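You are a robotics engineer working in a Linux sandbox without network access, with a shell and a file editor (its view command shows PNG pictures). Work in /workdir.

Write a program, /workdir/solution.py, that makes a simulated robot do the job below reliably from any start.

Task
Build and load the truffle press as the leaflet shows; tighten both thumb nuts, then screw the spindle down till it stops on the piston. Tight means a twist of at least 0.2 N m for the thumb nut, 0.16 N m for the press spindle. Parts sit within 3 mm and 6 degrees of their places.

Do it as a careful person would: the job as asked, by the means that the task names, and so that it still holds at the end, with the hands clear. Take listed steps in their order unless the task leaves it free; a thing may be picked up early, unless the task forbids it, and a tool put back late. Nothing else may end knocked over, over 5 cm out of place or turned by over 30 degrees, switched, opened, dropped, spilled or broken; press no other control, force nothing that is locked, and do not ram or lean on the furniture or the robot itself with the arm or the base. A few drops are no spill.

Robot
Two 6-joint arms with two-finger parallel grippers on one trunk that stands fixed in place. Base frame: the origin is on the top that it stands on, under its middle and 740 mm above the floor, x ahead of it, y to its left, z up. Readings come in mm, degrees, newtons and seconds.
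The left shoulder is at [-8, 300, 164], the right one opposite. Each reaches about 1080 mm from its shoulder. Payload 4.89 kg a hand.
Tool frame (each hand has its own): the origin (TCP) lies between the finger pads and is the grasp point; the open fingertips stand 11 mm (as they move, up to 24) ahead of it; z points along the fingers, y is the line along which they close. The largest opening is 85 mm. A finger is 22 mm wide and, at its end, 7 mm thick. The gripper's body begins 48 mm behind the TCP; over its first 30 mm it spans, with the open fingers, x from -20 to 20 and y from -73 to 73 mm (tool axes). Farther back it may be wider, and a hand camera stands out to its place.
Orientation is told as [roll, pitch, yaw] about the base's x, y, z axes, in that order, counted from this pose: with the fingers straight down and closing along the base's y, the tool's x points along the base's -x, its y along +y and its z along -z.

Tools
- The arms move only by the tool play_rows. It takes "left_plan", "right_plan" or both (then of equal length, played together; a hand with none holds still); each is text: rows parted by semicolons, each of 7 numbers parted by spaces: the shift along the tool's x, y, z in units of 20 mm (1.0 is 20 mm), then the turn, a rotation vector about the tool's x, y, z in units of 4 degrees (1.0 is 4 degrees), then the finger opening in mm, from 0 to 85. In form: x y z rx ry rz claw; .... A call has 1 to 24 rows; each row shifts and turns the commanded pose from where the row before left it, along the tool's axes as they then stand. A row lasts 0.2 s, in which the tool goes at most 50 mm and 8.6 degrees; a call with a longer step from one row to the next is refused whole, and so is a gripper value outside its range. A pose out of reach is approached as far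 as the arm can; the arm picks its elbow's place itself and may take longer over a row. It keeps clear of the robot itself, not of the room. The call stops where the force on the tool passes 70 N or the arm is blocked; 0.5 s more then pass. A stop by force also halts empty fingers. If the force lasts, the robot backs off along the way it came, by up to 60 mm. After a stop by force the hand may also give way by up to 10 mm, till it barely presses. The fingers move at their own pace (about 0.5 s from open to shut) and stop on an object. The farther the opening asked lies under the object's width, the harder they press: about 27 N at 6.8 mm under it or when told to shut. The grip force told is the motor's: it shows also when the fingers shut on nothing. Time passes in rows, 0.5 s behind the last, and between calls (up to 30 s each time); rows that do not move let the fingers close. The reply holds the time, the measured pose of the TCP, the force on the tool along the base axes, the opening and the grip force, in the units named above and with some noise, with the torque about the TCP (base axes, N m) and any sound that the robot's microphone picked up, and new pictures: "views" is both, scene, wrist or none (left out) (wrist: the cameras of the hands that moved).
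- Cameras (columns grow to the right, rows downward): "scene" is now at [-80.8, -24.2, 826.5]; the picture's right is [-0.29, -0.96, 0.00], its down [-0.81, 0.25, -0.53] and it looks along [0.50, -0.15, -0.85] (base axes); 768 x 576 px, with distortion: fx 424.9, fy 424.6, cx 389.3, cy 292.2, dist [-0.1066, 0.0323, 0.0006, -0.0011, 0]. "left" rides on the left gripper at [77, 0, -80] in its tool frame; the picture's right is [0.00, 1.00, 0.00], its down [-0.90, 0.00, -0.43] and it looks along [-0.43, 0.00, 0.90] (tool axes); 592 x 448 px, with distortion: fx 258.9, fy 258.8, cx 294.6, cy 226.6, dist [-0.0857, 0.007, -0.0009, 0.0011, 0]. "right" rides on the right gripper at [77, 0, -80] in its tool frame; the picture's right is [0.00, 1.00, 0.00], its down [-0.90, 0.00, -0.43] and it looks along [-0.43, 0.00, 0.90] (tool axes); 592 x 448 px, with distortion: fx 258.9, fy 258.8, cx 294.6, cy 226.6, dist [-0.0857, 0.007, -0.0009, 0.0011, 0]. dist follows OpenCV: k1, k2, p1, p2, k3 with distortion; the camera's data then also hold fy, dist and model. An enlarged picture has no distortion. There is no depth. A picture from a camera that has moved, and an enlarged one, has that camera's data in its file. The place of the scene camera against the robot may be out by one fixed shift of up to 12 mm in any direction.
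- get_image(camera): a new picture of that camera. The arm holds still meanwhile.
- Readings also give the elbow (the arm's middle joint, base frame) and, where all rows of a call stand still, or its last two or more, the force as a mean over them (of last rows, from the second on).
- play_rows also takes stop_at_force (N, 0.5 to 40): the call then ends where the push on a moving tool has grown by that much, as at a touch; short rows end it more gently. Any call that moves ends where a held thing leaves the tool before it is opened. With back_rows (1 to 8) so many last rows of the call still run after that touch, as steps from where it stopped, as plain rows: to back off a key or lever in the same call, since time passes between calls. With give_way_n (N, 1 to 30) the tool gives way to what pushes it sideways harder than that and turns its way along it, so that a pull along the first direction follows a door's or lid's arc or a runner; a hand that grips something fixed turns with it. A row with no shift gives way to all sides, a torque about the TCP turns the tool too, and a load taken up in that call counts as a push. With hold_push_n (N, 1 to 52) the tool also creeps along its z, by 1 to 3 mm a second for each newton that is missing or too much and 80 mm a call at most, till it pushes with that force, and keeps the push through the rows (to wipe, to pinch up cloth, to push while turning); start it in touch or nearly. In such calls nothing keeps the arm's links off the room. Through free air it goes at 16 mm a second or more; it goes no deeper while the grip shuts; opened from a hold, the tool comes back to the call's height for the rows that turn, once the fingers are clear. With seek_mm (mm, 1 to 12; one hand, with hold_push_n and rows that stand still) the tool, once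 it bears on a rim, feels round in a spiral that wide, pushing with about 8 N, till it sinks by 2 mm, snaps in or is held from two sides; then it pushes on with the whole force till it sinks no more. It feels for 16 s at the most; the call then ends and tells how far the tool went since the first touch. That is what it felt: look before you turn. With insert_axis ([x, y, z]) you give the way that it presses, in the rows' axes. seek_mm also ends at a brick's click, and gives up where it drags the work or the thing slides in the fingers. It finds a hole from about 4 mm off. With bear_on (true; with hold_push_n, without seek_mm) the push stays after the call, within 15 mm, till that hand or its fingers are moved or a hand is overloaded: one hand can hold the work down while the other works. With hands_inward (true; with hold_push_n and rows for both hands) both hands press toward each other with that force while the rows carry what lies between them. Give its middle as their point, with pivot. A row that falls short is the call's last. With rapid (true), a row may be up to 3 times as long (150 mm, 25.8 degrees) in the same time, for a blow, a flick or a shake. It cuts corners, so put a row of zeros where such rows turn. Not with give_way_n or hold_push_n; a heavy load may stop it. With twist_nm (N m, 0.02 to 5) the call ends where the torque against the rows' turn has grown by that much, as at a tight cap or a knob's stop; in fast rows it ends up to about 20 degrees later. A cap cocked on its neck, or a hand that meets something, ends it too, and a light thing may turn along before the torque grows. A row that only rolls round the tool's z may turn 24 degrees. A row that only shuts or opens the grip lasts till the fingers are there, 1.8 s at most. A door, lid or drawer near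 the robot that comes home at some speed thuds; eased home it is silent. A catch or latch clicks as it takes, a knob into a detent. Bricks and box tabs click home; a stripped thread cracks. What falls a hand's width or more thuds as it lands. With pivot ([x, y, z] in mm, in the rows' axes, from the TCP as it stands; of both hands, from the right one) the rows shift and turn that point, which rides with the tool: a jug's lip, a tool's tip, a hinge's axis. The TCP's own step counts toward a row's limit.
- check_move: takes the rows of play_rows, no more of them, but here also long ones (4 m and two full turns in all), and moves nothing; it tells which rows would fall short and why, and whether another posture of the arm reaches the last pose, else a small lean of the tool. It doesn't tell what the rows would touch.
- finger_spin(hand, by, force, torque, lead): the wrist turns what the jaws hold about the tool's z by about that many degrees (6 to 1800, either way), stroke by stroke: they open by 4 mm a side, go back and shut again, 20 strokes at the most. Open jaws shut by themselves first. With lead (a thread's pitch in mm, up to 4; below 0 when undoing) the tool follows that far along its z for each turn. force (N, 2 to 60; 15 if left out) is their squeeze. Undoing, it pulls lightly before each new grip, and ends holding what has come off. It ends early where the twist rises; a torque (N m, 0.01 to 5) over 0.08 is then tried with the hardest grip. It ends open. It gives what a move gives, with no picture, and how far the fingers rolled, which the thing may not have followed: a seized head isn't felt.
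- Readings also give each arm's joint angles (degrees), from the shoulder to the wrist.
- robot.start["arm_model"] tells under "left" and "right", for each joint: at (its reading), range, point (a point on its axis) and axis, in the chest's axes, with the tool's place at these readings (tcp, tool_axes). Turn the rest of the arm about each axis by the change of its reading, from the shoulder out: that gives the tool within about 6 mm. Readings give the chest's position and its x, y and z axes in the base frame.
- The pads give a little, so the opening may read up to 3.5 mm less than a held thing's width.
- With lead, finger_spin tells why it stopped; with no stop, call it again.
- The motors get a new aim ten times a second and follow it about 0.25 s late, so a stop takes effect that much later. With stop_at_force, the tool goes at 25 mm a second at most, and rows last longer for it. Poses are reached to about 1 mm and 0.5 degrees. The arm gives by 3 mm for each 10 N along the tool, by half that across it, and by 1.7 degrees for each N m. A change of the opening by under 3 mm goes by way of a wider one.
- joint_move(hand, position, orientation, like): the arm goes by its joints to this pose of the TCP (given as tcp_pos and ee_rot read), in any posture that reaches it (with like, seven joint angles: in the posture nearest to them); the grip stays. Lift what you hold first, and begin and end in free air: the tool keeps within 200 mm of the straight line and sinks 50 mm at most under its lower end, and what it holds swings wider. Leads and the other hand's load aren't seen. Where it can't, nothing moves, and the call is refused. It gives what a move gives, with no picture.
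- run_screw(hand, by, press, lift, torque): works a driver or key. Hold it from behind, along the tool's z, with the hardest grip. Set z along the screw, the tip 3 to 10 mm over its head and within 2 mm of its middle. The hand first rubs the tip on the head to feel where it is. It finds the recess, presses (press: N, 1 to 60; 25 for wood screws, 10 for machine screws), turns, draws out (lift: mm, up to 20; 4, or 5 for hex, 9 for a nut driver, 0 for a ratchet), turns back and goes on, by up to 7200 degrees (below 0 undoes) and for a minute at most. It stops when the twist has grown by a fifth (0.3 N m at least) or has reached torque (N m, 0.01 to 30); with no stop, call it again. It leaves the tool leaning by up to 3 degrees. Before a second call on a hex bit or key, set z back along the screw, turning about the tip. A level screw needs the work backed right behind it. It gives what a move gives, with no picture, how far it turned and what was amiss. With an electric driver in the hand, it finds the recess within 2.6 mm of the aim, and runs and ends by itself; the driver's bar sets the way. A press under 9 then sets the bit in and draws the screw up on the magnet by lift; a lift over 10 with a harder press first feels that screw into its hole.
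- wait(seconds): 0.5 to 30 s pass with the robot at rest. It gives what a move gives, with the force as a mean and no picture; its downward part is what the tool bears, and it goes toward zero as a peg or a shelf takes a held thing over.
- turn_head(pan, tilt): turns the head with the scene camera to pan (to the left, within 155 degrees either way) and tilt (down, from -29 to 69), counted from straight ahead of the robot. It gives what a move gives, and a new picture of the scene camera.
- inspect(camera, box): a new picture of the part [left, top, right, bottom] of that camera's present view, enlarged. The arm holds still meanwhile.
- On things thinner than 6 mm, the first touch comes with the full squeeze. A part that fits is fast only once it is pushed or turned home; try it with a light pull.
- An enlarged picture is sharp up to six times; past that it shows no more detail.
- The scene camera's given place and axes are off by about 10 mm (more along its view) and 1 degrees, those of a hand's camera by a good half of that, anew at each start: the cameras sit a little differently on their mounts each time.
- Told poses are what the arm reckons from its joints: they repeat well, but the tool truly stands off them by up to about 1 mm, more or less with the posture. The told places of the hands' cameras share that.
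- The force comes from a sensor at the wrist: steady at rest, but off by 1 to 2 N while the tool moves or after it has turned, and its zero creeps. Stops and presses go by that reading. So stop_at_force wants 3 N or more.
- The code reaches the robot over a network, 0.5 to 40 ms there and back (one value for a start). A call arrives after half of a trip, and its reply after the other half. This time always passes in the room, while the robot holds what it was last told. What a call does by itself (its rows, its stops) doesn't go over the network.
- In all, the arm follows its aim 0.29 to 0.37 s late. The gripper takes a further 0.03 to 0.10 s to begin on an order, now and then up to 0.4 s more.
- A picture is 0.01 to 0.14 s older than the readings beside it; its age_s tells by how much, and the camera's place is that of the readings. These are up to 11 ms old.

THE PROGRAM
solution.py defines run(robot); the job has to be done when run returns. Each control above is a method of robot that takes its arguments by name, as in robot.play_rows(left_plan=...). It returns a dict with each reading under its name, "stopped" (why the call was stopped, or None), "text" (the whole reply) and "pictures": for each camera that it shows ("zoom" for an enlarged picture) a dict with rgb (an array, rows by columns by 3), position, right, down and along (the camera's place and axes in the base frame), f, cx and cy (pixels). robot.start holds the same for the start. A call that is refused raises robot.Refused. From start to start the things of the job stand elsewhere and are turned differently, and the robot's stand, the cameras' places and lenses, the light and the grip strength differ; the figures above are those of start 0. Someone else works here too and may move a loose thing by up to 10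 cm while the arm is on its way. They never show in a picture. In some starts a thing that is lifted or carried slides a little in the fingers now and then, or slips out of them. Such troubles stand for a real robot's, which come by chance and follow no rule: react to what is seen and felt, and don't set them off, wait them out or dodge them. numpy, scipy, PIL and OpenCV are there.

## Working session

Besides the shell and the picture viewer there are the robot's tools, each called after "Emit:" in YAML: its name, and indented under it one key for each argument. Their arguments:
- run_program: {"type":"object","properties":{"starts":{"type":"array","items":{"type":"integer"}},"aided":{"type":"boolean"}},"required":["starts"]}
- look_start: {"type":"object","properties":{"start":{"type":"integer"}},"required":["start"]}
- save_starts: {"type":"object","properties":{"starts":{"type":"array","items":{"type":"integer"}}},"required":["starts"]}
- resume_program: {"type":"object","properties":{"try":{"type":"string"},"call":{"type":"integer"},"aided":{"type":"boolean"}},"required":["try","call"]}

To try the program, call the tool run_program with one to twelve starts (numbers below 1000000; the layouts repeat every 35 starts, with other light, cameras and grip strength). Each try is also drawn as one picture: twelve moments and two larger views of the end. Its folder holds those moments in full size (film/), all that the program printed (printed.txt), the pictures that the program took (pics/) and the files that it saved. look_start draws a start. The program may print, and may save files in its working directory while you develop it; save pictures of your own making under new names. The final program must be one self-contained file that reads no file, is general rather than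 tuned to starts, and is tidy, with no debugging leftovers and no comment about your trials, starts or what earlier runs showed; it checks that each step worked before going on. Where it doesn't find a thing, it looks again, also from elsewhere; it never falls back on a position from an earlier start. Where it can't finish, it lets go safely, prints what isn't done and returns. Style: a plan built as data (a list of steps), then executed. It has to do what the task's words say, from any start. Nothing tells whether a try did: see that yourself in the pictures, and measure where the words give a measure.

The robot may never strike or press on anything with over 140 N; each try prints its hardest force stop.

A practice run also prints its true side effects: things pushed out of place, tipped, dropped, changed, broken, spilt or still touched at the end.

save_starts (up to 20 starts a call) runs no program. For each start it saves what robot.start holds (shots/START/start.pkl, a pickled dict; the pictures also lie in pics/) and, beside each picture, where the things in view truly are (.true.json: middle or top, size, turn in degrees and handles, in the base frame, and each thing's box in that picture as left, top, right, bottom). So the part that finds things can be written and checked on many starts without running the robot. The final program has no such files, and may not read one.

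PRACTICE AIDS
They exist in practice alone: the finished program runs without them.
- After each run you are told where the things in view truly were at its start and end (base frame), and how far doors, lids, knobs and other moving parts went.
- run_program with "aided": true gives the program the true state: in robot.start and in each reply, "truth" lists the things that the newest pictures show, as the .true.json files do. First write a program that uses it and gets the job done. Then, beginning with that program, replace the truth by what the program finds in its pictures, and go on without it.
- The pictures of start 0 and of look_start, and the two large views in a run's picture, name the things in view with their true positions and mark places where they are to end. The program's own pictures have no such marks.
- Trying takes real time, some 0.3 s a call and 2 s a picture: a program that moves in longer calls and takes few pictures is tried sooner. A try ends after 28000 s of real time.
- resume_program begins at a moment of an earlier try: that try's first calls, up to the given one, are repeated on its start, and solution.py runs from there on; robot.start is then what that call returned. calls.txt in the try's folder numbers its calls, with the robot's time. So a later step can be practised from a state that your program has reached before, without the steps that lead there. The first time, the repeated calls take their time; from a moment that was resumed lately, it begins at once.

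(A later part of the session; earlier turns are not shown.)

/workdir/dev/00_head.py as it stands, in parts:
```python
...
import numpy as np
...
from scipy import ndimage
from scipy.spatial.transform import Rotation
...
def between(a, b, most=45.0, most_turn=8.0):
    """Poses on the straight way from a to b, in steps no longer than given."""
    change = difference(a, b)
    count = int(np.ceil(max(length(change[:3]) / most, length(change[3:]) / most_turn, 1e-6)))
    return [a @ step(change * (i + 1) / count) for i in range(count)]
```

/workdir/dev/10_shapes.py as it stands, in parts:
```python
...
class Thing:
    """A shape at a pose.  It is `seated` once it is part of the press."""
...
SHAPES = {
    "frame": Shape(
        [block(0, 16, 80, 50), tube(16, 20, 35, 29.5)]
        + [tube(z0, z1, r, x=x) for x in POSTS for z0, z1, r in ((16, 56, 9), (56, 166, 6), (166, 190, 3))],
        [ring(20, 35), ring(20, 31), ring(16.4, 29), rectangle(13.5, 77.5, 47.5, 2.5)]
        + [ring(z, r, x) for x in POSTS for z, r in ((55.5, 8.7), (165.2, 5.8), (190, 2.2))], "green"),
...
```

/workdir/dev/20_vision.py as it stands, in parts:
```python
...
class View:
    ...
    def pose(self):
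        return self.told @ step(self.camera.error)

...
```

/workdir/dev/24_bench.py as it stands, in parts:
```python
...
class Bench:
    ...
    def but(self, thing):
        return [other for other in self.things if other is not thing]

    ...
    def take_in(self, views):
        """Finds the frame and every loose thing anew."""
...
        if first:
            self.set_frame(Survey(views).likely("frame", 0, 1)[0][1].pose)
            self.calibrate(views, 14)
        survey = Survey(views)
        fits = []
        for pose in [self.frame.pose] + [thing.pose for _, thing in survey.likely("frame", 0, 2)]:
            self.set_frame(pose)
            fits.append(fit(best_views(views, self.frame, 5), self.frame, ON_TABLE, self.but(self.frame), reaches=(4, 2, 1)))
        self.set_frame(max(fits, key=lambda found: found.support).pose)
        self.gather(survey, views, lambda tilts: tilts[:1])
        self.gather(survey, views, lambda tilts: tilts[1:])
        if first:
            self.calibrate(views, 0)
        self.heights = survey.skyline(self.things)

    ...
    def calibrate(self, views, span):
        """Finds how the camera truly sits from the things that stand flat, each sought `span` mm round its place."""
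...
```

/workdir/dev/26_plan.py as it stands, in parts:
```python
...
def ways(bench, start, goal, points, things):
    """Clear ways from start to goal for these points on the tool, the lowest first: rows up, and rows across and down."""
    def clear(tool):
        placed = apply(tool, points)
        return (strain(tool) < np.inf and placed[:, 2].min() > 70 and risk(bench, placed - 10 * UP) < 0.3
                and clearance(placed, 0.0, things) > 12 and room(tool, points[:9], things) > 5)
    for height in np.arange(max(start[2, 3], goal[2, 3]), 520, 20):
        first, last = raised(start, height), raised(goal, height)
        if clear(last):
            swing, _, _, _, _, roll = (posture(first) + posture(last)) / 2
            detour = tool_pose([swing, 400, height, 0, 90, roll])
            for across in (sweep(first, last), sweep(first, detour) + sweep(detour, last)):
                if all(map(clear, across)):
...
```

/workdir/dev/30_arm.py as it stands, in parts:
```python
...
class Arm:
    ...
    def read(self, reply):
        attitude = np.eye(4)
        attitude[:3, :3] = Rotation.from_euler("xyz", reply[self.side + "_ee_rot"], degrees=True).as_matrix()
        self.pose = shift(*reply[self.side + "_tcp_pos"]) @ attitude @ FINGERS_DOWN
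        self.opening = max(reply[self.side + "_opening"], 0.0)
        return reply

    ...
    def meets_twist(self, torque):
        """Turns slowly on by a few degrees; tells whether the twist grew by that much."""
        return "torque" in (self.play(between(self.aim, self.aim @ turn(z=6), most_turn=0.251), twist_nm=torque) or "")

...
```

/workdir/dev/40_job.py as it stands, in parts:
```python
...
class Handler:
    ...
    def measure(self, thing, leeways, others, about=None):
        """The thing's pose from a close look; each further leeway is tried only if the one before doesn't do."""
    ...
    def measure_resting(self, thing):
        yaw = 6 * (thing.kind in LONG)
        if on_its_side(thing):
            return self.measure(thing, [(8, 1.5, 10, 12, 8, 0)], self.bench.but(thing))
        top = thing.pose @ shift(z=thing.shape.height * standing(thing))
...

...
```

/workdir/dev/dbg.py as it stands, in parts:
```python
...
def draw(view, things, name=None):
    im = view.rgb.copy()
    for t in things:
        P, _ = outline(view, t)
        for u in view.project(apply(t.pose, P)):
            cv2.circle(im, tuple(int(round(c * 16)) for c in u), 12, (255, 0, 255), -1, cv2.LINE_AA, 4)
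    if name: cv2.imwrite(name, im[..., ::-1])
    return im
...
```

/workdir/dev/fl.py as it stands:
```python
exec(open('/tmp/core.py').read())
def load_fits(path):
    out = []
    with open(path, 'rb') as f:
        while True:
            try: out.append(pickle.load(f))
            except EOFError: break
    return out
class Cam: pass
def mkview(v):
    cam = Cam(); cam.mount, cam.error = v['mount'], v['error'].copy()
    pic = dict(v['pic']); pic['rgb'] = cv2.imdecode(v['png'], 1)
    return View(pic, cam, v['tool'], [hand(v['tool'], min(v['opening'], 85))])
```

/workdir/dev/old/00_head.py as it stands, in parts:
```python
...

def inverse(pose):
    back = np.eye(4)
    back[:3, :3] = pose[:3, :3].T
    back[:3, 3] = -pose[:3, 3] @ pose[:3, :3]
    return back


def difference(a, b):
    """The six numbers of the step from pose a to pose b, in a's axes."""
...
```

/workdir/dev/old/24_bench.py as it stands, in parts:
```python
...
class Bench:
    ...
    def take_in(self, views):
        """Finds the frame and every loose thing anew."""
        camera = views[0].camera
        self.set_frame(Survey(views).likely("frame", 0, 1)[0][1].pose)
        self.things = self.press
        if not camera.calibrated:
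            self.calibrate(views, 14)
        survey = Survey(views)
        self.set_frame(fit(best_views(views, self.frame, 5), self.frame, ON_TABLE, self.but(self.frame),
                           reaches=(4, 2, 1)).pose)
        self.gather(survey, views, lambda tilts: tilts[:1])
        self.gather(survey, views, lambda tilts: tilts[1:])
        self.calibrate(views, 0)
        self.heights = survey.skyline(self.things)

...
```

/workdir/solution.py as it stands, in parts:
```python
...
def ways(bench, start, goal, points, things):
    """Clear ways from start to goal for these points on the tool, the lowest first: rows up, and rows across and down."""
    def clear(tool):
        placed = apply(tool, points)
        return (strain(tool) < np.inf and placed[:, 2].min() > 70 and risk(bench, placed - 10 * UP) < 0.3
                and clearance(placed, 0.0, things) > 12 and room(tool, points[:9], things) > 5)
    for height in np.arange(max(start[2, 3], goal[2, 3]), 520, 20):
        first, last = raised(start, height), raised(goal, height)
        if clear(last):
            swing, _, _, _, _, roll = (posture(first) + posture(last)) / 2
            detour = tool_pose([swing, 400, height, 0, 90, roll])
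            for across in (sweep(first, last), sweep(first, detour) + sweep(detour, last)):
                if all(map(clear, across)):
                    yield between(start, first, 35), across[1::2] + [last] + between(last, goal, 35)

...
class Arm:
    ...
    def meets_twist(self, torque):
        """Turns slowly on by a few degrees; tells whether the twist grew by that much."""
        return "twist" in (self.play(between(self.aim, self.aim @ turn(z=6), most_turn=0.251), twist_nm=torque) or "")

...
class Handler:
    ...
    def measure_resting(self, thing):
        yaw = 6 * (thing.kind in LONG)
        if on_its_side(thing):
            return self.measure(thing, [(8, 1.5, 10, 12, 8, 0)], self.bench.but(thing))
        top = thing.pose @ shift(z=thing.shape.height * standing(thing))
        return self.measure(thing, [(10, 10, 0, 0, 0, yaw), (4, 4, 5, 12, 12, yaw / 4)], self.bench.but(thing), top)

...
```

```bash
cd /workdir
python3 - <<'EOF'
def sub(p, old, new):
    s = open(p).read(); assert s.count(old) == 1, (p, old, s.count(old)); open(p, 'w').write(s.replace(old, new))
sub('dev/00_head.py', '''def inverse(pose):
    back = np.eye(4)
    back[:3, :3] = pose[:3, :3].T
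    back[:3, 3] = -pose[:3, 3] @ pose[:3, :3]
    return back


''', '')
sub('dev/00_head.py', 'from scipy import ndimage', 'from numpy.linalg import inv as inverse\nfrom scipy import ndimage')
sub('dev/30_arm.py', 'return "twist" in', 'return "torque" in')
sub('dev/24_bench.py', '''        self.things = self.press
        if not views[0].camera.calibrated:
''', '''        self.things, first = self.press, not views[0].camera.calibrated
        if first:
''')
sub('dev/24_bench.py', '''        self.calibrate(views, 0)
''', '''        if first:
            self.calibrate(views, 0)
''')
sub('dev/26_plan.py', 'yield between(start, first, 35), across', 'yield between(start, first, 35)[height == start[2, 3]:], across')
sub('dev/26_plan.py', 'yield between(start, first, 35)[height == start[2, 3]:], across[1::2] + [last] + between(last, goal, 35)',
 '''rise = between(start, first, 35) if height > start[2, 3] else []
                    yield rise, across[1::2] + [last] + between(last, goal, 35)''')
sub('dev/40_job.py', '''        return self.measure(thing, [(10, 10, 0, 0, 0, yaw), (4, 4, 5, 12, 12, yaw / 4)], self.bench.but(thing), top)''',
'''        leeways = [(10, 10, 0, 0, 0, yaw)] + [(4, 4, 5, 12, 12, yaw / 4)] * (not thing.seated)
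        return self.measure(thing, leeways, self.bench.but(thing), top)''')
EOF
cat > /tmp/s9.py <<'EOF'
exec(open('/tmp/fl.py').read())
F = load_fits('/workdir/runs/022_start4/fits.pkl'); G = load_fits('/workdir/runs/021_start0/fits.pkl')
ims = []
for f in [f for f in F if f['n'] in (263, 270, 286)][0:2] + [[f for f in F if f['n'] == 286][0], G[0]]:
    v = mkview(f['view']); v.rgb = np.uint8(np.clip((v.rgb / 255.) ** 0.55 * 290, 0, 255))
    ims.append(draw(v, [Thing(SHAPES['spindle'], f['found'], 'spindle')])[:, 100:490])
cv2.imwrite('/tmp/m.png', np.hstack(ims)[..., ::-1])
EOF
python3 /tmp/s9.py
```

```text
(no output)
```

View /tmp/m.png

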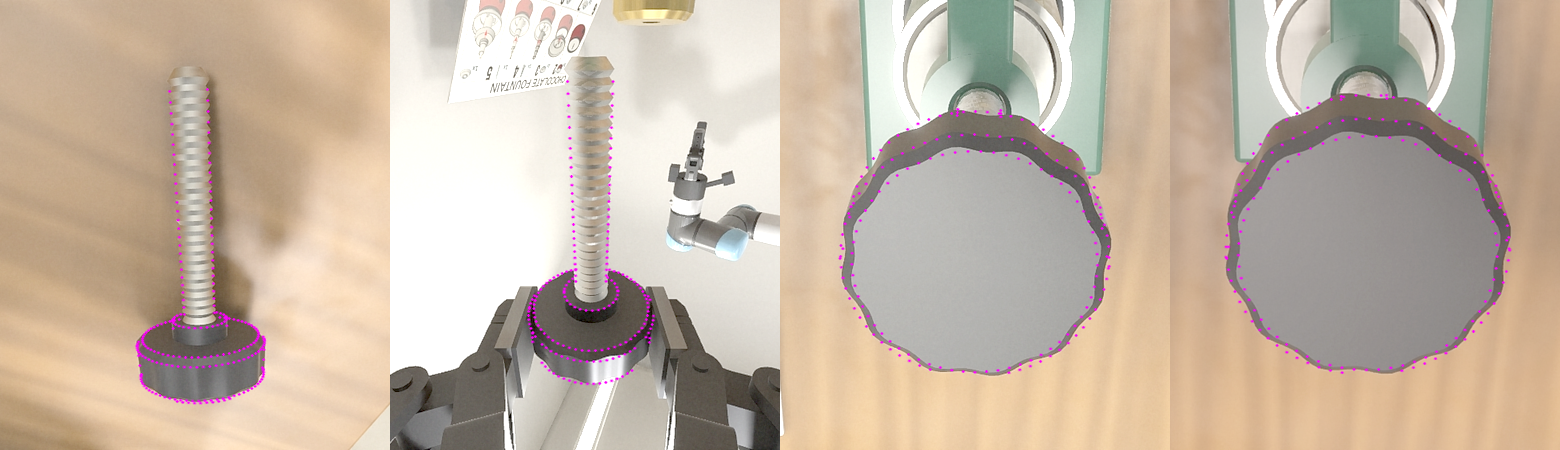

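```bash
cd /workdir; wc -l dev/[0-9]*.py; ls dev runs | head -100
```

```text
   95 dev/00_head.py
  165 dev/10_shapes.py
  247 dev/20_vision.py
  165 dev/22_survey.py
  141 dev/24_bench.py
   65 dev/25_reach.py
  213 dev/26_plan.py
  106 dev/30_arm.py
  338 dev/40_job.py
   36 dev/90_run.py
 1571 total
dev:
00_head.py
10_shapes.py
20_vision.py
22_survey.py
24_bench.py
25_reach.py
26_plan.py
30_arm.py
40_job.py
90_run.py
core.py
data.py
dbg.py
e20.py
fl.py
hooks.py
l.sh
mont.py
old
p.sh
x.sh

runs:
001_start0
003_start0
004_start0
005_start0
006_start0
007_start0
008_start4
009_start4
010_start4
011_start4
012_start4
013_start4
014_start4
015_start4
016_start0
016_start1
016_start10
016_start13
016_start15
016_start2
016_start3
016_start5
016_start8
016_start9
017_start4
017_start8
017_start9
018_start0
018_start4
018_start9
019_start0
019_start1
019_start2
019_start4
019_start8
019_start9
020_start0
021_start0
022_start4
```

```bash
cd /workdir; cat dev/40_job.py dev/90_run.py
```

```text
# ---------------------------------------------------------------- handling things

# Places for looking over the table, as swing of the arm, reach of the wrist and roll of the hand.
LOOKOUTS = ((-88, 205, -70), (-50, 400, -80), (-38, 390, -165), (-30, 190, -120), (-7, 375, -165),
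            (2, 230, 0), (20, 280, 110), (34, 520, 165), (31, 475, 60), (50, 355, 40))
MORE_LOOKOUTS = ((-120, 260, -60), (-75, 420, -150), (-20, 560, -120), (15, 600, -100), (55, 560, -150), (45, 640, 90))
LOOKOUT_HEIGHT = 330.0
HOVER = 75.0

# The share of a thing's edges that a close look must show: to settle it at once, and to count at all.
CLEAR_SIGHT, LEAST_SIGHT = 0.62, 0.33


class Handler:
    """The right arm, what it knows of the table, and what it holds."""

    def __init__(self, robot):
        self.robot, self.arm, self.bench = robot, Arm(robot, "right"), Bench()
        self.load = self.hold = None

    # -------- getting about

    def carried(self):
        """The load where the hand has it now."""
        return self.load.at(self.arm.pose @ self.hold.held)

    def travel(self, goal, opening=None, then=()):
        """Goes to that tool pose, if there is a clear way and the arm can go on from there; tells whether it went."""
        points = gripper(round(max(opening or 0, self.arm.opening))).skin
        if self.load:
            points = np.vstack([points, apply(self.hold.held, self.load.shape.skin)])
        for rise, rest in itertools.islice(ways(self.bench, self.arm.aim, goal, points, self.bench.but(self.load)), 6):
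            if self.arm.reaches(rise + rest + list(then)):
                if opening and abs(opening - self.arm.claw) > 1:
                    self.arm.follow(rise, rest=0)
                    self.arm.claw, rise = opening, []
                self.arm.follow(rise + rise[-1:] + rest)
                return True
        return False

    def withdraw(self, by):
        self.arm.move(shift(z=by) @ self.arm.aim, 12)

    # -------- looking

    def get_ready(self):
        """Takes the left arm out of the way, and sees roughly where the frame is before the right one swings."""
        left = Arm(self.robot, "left")
        left.move(raised(left.aim, 340), rest=1)
        left.move(shift(380, 400, 340) @ FINGERS_DOWN, rest=0)
        picture = self.robot.get_image(camera="scene")["pictures"]["scene"]
        survey = Survey([View(picture, Camera(picture, np.eye(4)), np.eye(4))])
        self.bench.set_frame(survey.likely("frame", 0, 1)[0][1].pose)

    def survey(self):
        """Looks over the whole table, and from more places if a part is missing."""
        views = []
        for lookouts in (LOOKOUTS, MORE_LOOKOUTS):
            for swing, reach, roll in lookouts[::1 if posture(self.arm.aim)[0] < 0 else -1]:
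                if self.travel(tool_pose([swing, reach, LOOKOUT_HEIGHT, 0, 90, roll]), 85):
                    views.append(self.arm.look())
            if not views:
                raise Trouble("the table can't be seen")
            self.bench.take_in(views)
            if not any(map(self.bench.missing, GRIPS)):
                return

    def measure(self, thing, leeways, others, about=None):
        """The thing's pose from a close look; each further leeway is tried only if the one before doesn't do."""
        view, best = self.arm.zoom(thing.skin, max(leeways[0][:3]) + 4), Fit(thing.pose, LEAST_SIGHT - 0.05, [])
        for leeway in leeways:
            found = locate(view, thing, leeway, others, about)
            best = found if found.support > best.support + 0.05 else best
            if best.support > CLEAR_SIGHT:
                break
        if not best.marks:
            self.bench.doubted_things.append(thing.at(thing.pose))
            raise Trouble(f"the {thing.kind} is not where it should be")
        return best.pose

    def measure_resting(self, thing):
        yaw = 6 * (thing.kind in LONG)
        if on_its_side(thing):
            return self.measure(thing, [(8, 1.5, 10, 12, 8, 0)], self.bench.but(thing))
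        top = thing.pose @ shift(z=thing.shape.height * standing(thing))
        leeways = [(10, 10, 0, 0, 0, yaw)] + [(4, 4, 5, 12, 12, yaw / 4)] * (not thing.seated)
        return self.measure(thing, leeways, self.bench.but(thing), top)

    def measure_load(self):
        """Sees how the load truly sits between the pads."""
        yaw = 6 * (self.load.kind in LONG)
        pose = self.measure(self.carried(), [(6, 1.5, 8, 1.5, 10, yaw), (14, 1.5, 14, 1.5, 24, yaw)], [], self.arm.pose)
        self.hold = self.hold._replace(held=inverse(self.arm.pose) @ pose)

    # -------- taking and putting down

    def grip(self, thing, options):
        """Shuts the fingers on the thing by the first of these grasps that the arm can get to; returns its hold."""
        for grasp in options[:8]:
            if self.travel(shift(z=HOVER) @ grasp.tool, grasp.opening, [shift(z=-4) @ grasp.tool]):
                break
        else:
            return None
        pose = self.measure_resting(thing)
        tool, thing.pose = pose @ inverse(thing.pose) @ grasp.tool, pose
        over = thing.skin[:, 2].max() + 12 - hand(tool, grasp.opening).skin[:, 2].min()
        self.arm.move(shift(z=min(over, HOVER)) @ tool, 22, rest=1)
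        if self.arm.feel(tool, 4, 6):
            if self.arm.pose[2, 3] - tool[2, 3] > 4:
                raise Trouble(f"something is in the way of the fingers at the {thing.kind}")
            self.withdraw(1.5)
        self.arm.grip(0)
        if abs(self.arm.opening - grasp.hold.width) > 3.5:
            self.arm.grip(grasp.opening)
            raise Trouble(f"the fingers missed the {thing.kind}")
        return grasp.hold

    def take(self, thing, options):
        self.hold = self.grip(thing, options)
        self.load = thing if self.hold else None
        return bool(self.load)

    def bring(self, goals, height):
        """Takes the load to that height over the best of the goals (cost, pose); tells which it was."""
        for _, goal in ranked_goals(self.bench, self.load, self.hold, goals)[:8]:
            tool = goal @ inverse(self.hold.held)
            if self.travel(shift(z=height) @ tool, then=[tool]):
                return goal
        raise Trouble(f"there is no way to bring the {self.load.kind} there")

    def let_go(self):
        thing, self.load = self.load, None
        self.arm.grip(release_opening(self.hold))
        self.withdraw(45)
        return thing

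    def set_down(self):
        """Puts the load on a free spot of the table."""
        goal = self.bring(table_goals(self.bench.gaps(self.load), self.load, self.hold), HOVER + 10)
        tool = goal @ inverse(self.hold.held)
        if not self.arm.feel(shift(z=15) @ tool, 5, 8):
            self.arm.feel(shift(z=-8) @ tool, 2.5, 4)
        if self.arm.pose[2, 3] - tool[2, 3] > 16:
            self.bench.block(self.load.at(goal))
            raise Trouble(f"something is under the {self.load.kind}")
        thing = self.let_go()
        thing.pose = goal
        if lean(goal) > 3:
            self.survey()

    def shift_aside(self, thing):
        """Moves a thing to where it is easier to grip, and turns it towards the upright; tells whether it could."""
        gaps, tilts = self.bench.gaps(thing), KINDS[thing.kind][2] if thing.kind in KINDS else (0,)
        holds = leaning_holds(thing.kind, min(tilts, key=lambda tilt: abs(tilt - lean(thing.pose))))
        if not self.take(thing, carries(self.bench, thing, holds, lambda hold: table_goals(gaps, thing, hold))):
            return False
        self.set_down()
        return True

    def make_way(self, thing):
        """Shifts the thing, or else one of its neighbours; tells whether it could."""
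        near = [other for other in self.bench.things if other.kind in GRIPS and not other.seated and other is not thing]
        near.sort(key=lambda other: length(other.middle - thing.middle))
        return any(map(self.shift_aside, [thing] + near[:2]))

    def fetch(self, kind, goals):
        """Picks up such a part so that it can go to one of the goals."""
        for patience in (12, 40, np.inf, np.inf):
            loose = self.bench.find(kind, False)
            if not loose:
                raise Trouble(f"the {kind} is not to be seen")
            choices = [(thing, carries(self.bench, thing, working_holds(thing), lambda hold: goals)) for thing in loose]
            if any(self.take(thing, [grasp for grasp in options if grasp.cost < patience + 30 * (kind == "spindle")])
                   for thing, options in choices):
                return
            if not self.shift_aside(loose[0]):
                if any(self.take(thing, options) for thing, options in choices):
                    return
                self.make_way(loose[0])
        raise Trouble(f"the {kind} can't be gripped as it must be")

    # -------- getting out of trouble

    def free_hand(self):
        if self.load and abs(self.arm.opening - self.hold.width) > 3.5:
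            self.load = None
        if self.load:
            self.set_down()
        elif self.arm.pose[2, 3] < LOOKOUT_HEIGHT:
            self.withdraw(45)

    def attempt(self, action, details):
        """Does a step; after any trouble it frees the hand, looks over the table again and tries anew."""
        for failures in range(8):
            try:
                if failures:
                    self.free_hand()
                    self.survey()
                return action(self, *details)
            except Trouble as trouble:
                reason = str(trouble)
                print("Trouble:", reason)
                self.bench.shunned_poses.append(self.arm.aim)
        raise Trouble(reason)

    def stand_clear(self):
        """Leaves the hand empty and well above everything."""
        for action in (self.free_hand, self.free_hand, lambda: self.arm.move(raised(self.arm.aim, 400), 25)):
            try:
                action()
            except Trouble as trouble:
                print("Trouble:", trouble)


# ---------------------------------------------------------------- building the press

# Where a part goes: the part that guides it, its place along the line of the posts, and the heights of its foot:
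# where it enters, where it is let go, how much higher than that is still in, and where it then rests.
Seat = namedtuple("Seat", "kind guide x entry release slack rest")

# How a part is screwed home: the pitch, the twist to tighten it with, and the height at which its foot ends.
Thread = namedtuple("Thread", "pitch torque end")

OVER_PRESS = 207.0


class Builder(Handler):
    """The steps of the job."""

    def frame_in_reach(self):
        return 285 < length(self.bench.frame.middle[:2] - FOOT[:2]) < 740

    def place_frame(self):
        """Moves the frame if it stands where the hand can't come down on it."""
        for _ in range(4):
            if self.frame_in_reach():
                return
            self.make_way(self.bench.frame)
            self.survey()
        raise Trouble("the frame can't be brought within reach")

    def seat_pose(self, seat, height):
        return self.bench.frame.pose @ shift(seat.x, 0, height)

    def occupant(self, seat):
        """The part that is known to be in that seat, or None."""
        place = origin(self.seat_pose(seat, seat.rest))
        return next((thing for thing in self.bench.find(seat.kind, True) if length(origin(thing.pose) - place) < 25), None)

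    def measure_press(self, kind):
        """Sees where that part of the press truly is."""
        thing = self.bench.find(kind, True)[0]
        others = [other for other in self.bench.press if other is not thing] + ([self.carried()] if self.load else [])
        pose = self.measure(thing, [(10, 10, 0, 0, 0, 6 * (kind in LONG))], others)
        self.bench.set_frame(pose @ inverse(thing.pose) @ self.bench.frame.pose)

    def insert(self, seat):
        """Fetches a part, lines it up over its seat and lowers it in."""
        goals = [(0, self.seat_pose(seat, seat.release) @ turn(z=spin))
                 for spin in range(0, 360, 180 if seat.kind in LONG else 10)]
        self.fetch(seat.kind, goals)
        goal = inverse(self.bench.frame.pose) @ self.bring(goals, OVER_PRESS - seat.release)
        for _ in range(3):
            self.measure_load()
            self.measure_press(seat.guide)
            part = self.bench.frame.pose @ goal
            if seat.kind not in LONG:
                part = part @ turn(z=heading(inverse(part) @ self.carried().pose))
            tool = part @ inverse(self.hold.held)
            if room(tool, gripper(round(self.hold.width)).skin, self.bench.but(self.load)) < -3:
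                raise Trouble(f"the {seat.kind} has slid too far in the fingers")
            self.arm.move(shift(z=OVER_PRESS - seat.release) @ tool, 4, rest=1)
            if self.feed(tool, seat):
                return
            self.arm.move(shift(z=OVER_PRESS - seat.release) @ tool, 8)
        raise Trouble(f"the {seat.kind} does not go in")

    def feed(self, tool, seat):
        """Lowers the load to that tool pose, feeling round where it catches; tells whether it got there."""
        entry = shift(z=seat.entry - seat.release + 4) @ tool
        if self.arm.feel(entry, 5, 10) and self.arm.pose[2, 3] > entry[2, 3] + 2:
            return False
        self.arm.settle(entry)
        for seeks in range(3):
            if seeks:
                self.arm.seek()
            self.arm.feel(shift(z=min(tool[2, 3] - 4 - self.arm.aim[2, 3], 0)) @ self.arm.aim, 1.8, 8)
            if self.arm.pose[2, 3] - tool[2, 3] < seat.slack:
                return True
        return False

    def confirm(self, thing, seat, height):
        """Checks by sight that the part sits at that height of its seat, and counts it as part of the press."""
        goal, others = thing.at(self.seat_pose(seat, height)), [other for other in self.bench.press if other is not thing]
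        thing.seated = False
        thing.pose = self.measure(goal, [(3, 3, 6, 1.5, 1.5, 0), (5, 5, 14, 8, 8, 0)], others)
        off = difference(goal.pose, thing.pose)
        if length(off[:2]) > 3 or abs(off[2]) > 3 + (thing.kind == "roll") or length(off[3:]) > 5:
            raise Trouble(f"the {thing.kind} does not sit right")
        thing.pose, thing.seated = goal.pose, True

    def look_in_seat(self, seat, heights):
        """Looks whether a part that is nowhere on the table is in its seat after all."""
        thing = Thing(SHAPES[seat.kind], self.seat_pose(seat, heights[0]), seat.kind)
        for grasp in grasps(self.bench, thing, upright_holds(seat.kind))[:8]:
            if self.travel(shift(z=HOVER) @ grasp.tool, grasp.opening):
                self.bench.things.append(thing)
                return self.confirm(thing, seat, heights[0])

    def put_in(self, seat):
        if not self.bench.find(seat.kind, False):
            self.look_in_seat(seat, [seat.rest])
        if not self.occupant(seat):
            self.insert(seat)
            self.confirm(self.let_go(), seat, seat.rest)

    def screw_home(self, seat, thread):
        """Grips the part from above, turns it till it is tight, and proves the twist with a turn of its own."""
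        if not self.occupant(seat):
            self.put_in(seat)
        thing = self.occupant(seat)
        if not self.grip(thing, grasps(self.bench, thing, upright_holds(seat.kind))):
            raise Trouble(f"the {seat.kind} can't be gripped from above")
        start, turned, tight = thing.pose, 0.0, False
        needed = 360 * (start[2, 3] - thread.end) / thread.pitch
        while not tight and turned < needed + 900:
            by, risen = self.arm.spin(900, thread.pitch, thread.torque)
            turned += max(by, 90)
            thing.pose = shift(z=-thread.pitch * min(turned, needed) / 360) @ start
            if risen:
                self.arm.grip(0)
                tight = self.arm.meets_twist(thread.torque)
        self.arm.grip(GRIPS[seat.kind][0] + 14)
        self.withdraw(45)
        if not tight:
            raise Trouble(f"the {seat.kind} does not get tight")
        self.confirm(thing, seat, thread.end)


# ---------------------------------------------------------------- the plan

NUTS = [Seat("nut", "crossbar", x, 190, 185.4, 2.6, 185.4) for x in POSTS]
SPINDLE = Seat("spindle", "crossbar", 0, 180, 173, 3.5, 173)

PLAN = [
    ("left hand out of the way", Builder.get_ready),
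    ("parts found", Builder.survey),
    ("frame within reach", Builder.place_frame),
    ("catch cup in the ring", Builder.put_in, Seat("cup", "frame", 0, 20, 16, 2, 16)),
    ("die holder over the posts", Builder.put_in, Seat("holder", "frame", 0, 166, 56, 3, 56)),
    ("die in its holder", Builder.put_in, Seat("die", "holder", 0, 74, 68.5, 1.5, 60)),
    ("barrel on the die", Builder.put_in, Seat("barrel", "holder", 0, 76, 64, 3, 64)),
    ("paste roll in the barrel", Builder.put_in, Seat("roll", "barrel", 0, 144, 105, 10, 76)),
    ("piston on the roll", Builder.put_in, Seat("piston", "barrel", 0, 144, 134, 4, 134)),
    ("crossbar on the posts", Builder.put_in, Seat("crossbar", "frame", 0, 190, 166, 3, 166)),
    ("first thumb nut on its stud", Builder.put_in, NUTS[0]),
    ("first thumb nut tight", Builder.screw_home, NUTS[0], Thread(0.8, 0.3, 180)),
    ("second thumb nut on its stud", Builder.put_in, NUTS[1]),
    ("second thumb nut tight", Builder.screw_home, NUTS[1], Thread(0.8, 0.3, 180)),
    ("spindle in the crossbar", Builder.put_in, SPINDLE),
    ("spindle down on the piston", Builder.screw_home, SPINDLE, Thread(3, 0.25, 158)),
]


def run(robot):
    builder = Builder(robot)
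    for done, (name, action, *details) in enumerate(PLAN):
        try:
            builder.attempt(action, details)
        except Trouble as trouble:
            print(f"Giving up, as {trouble}. Not done:", "; ".join(name for name, *_ in PLAN[done:]))
            break
        print("Done:", name)
    builder.stand_clear()
```

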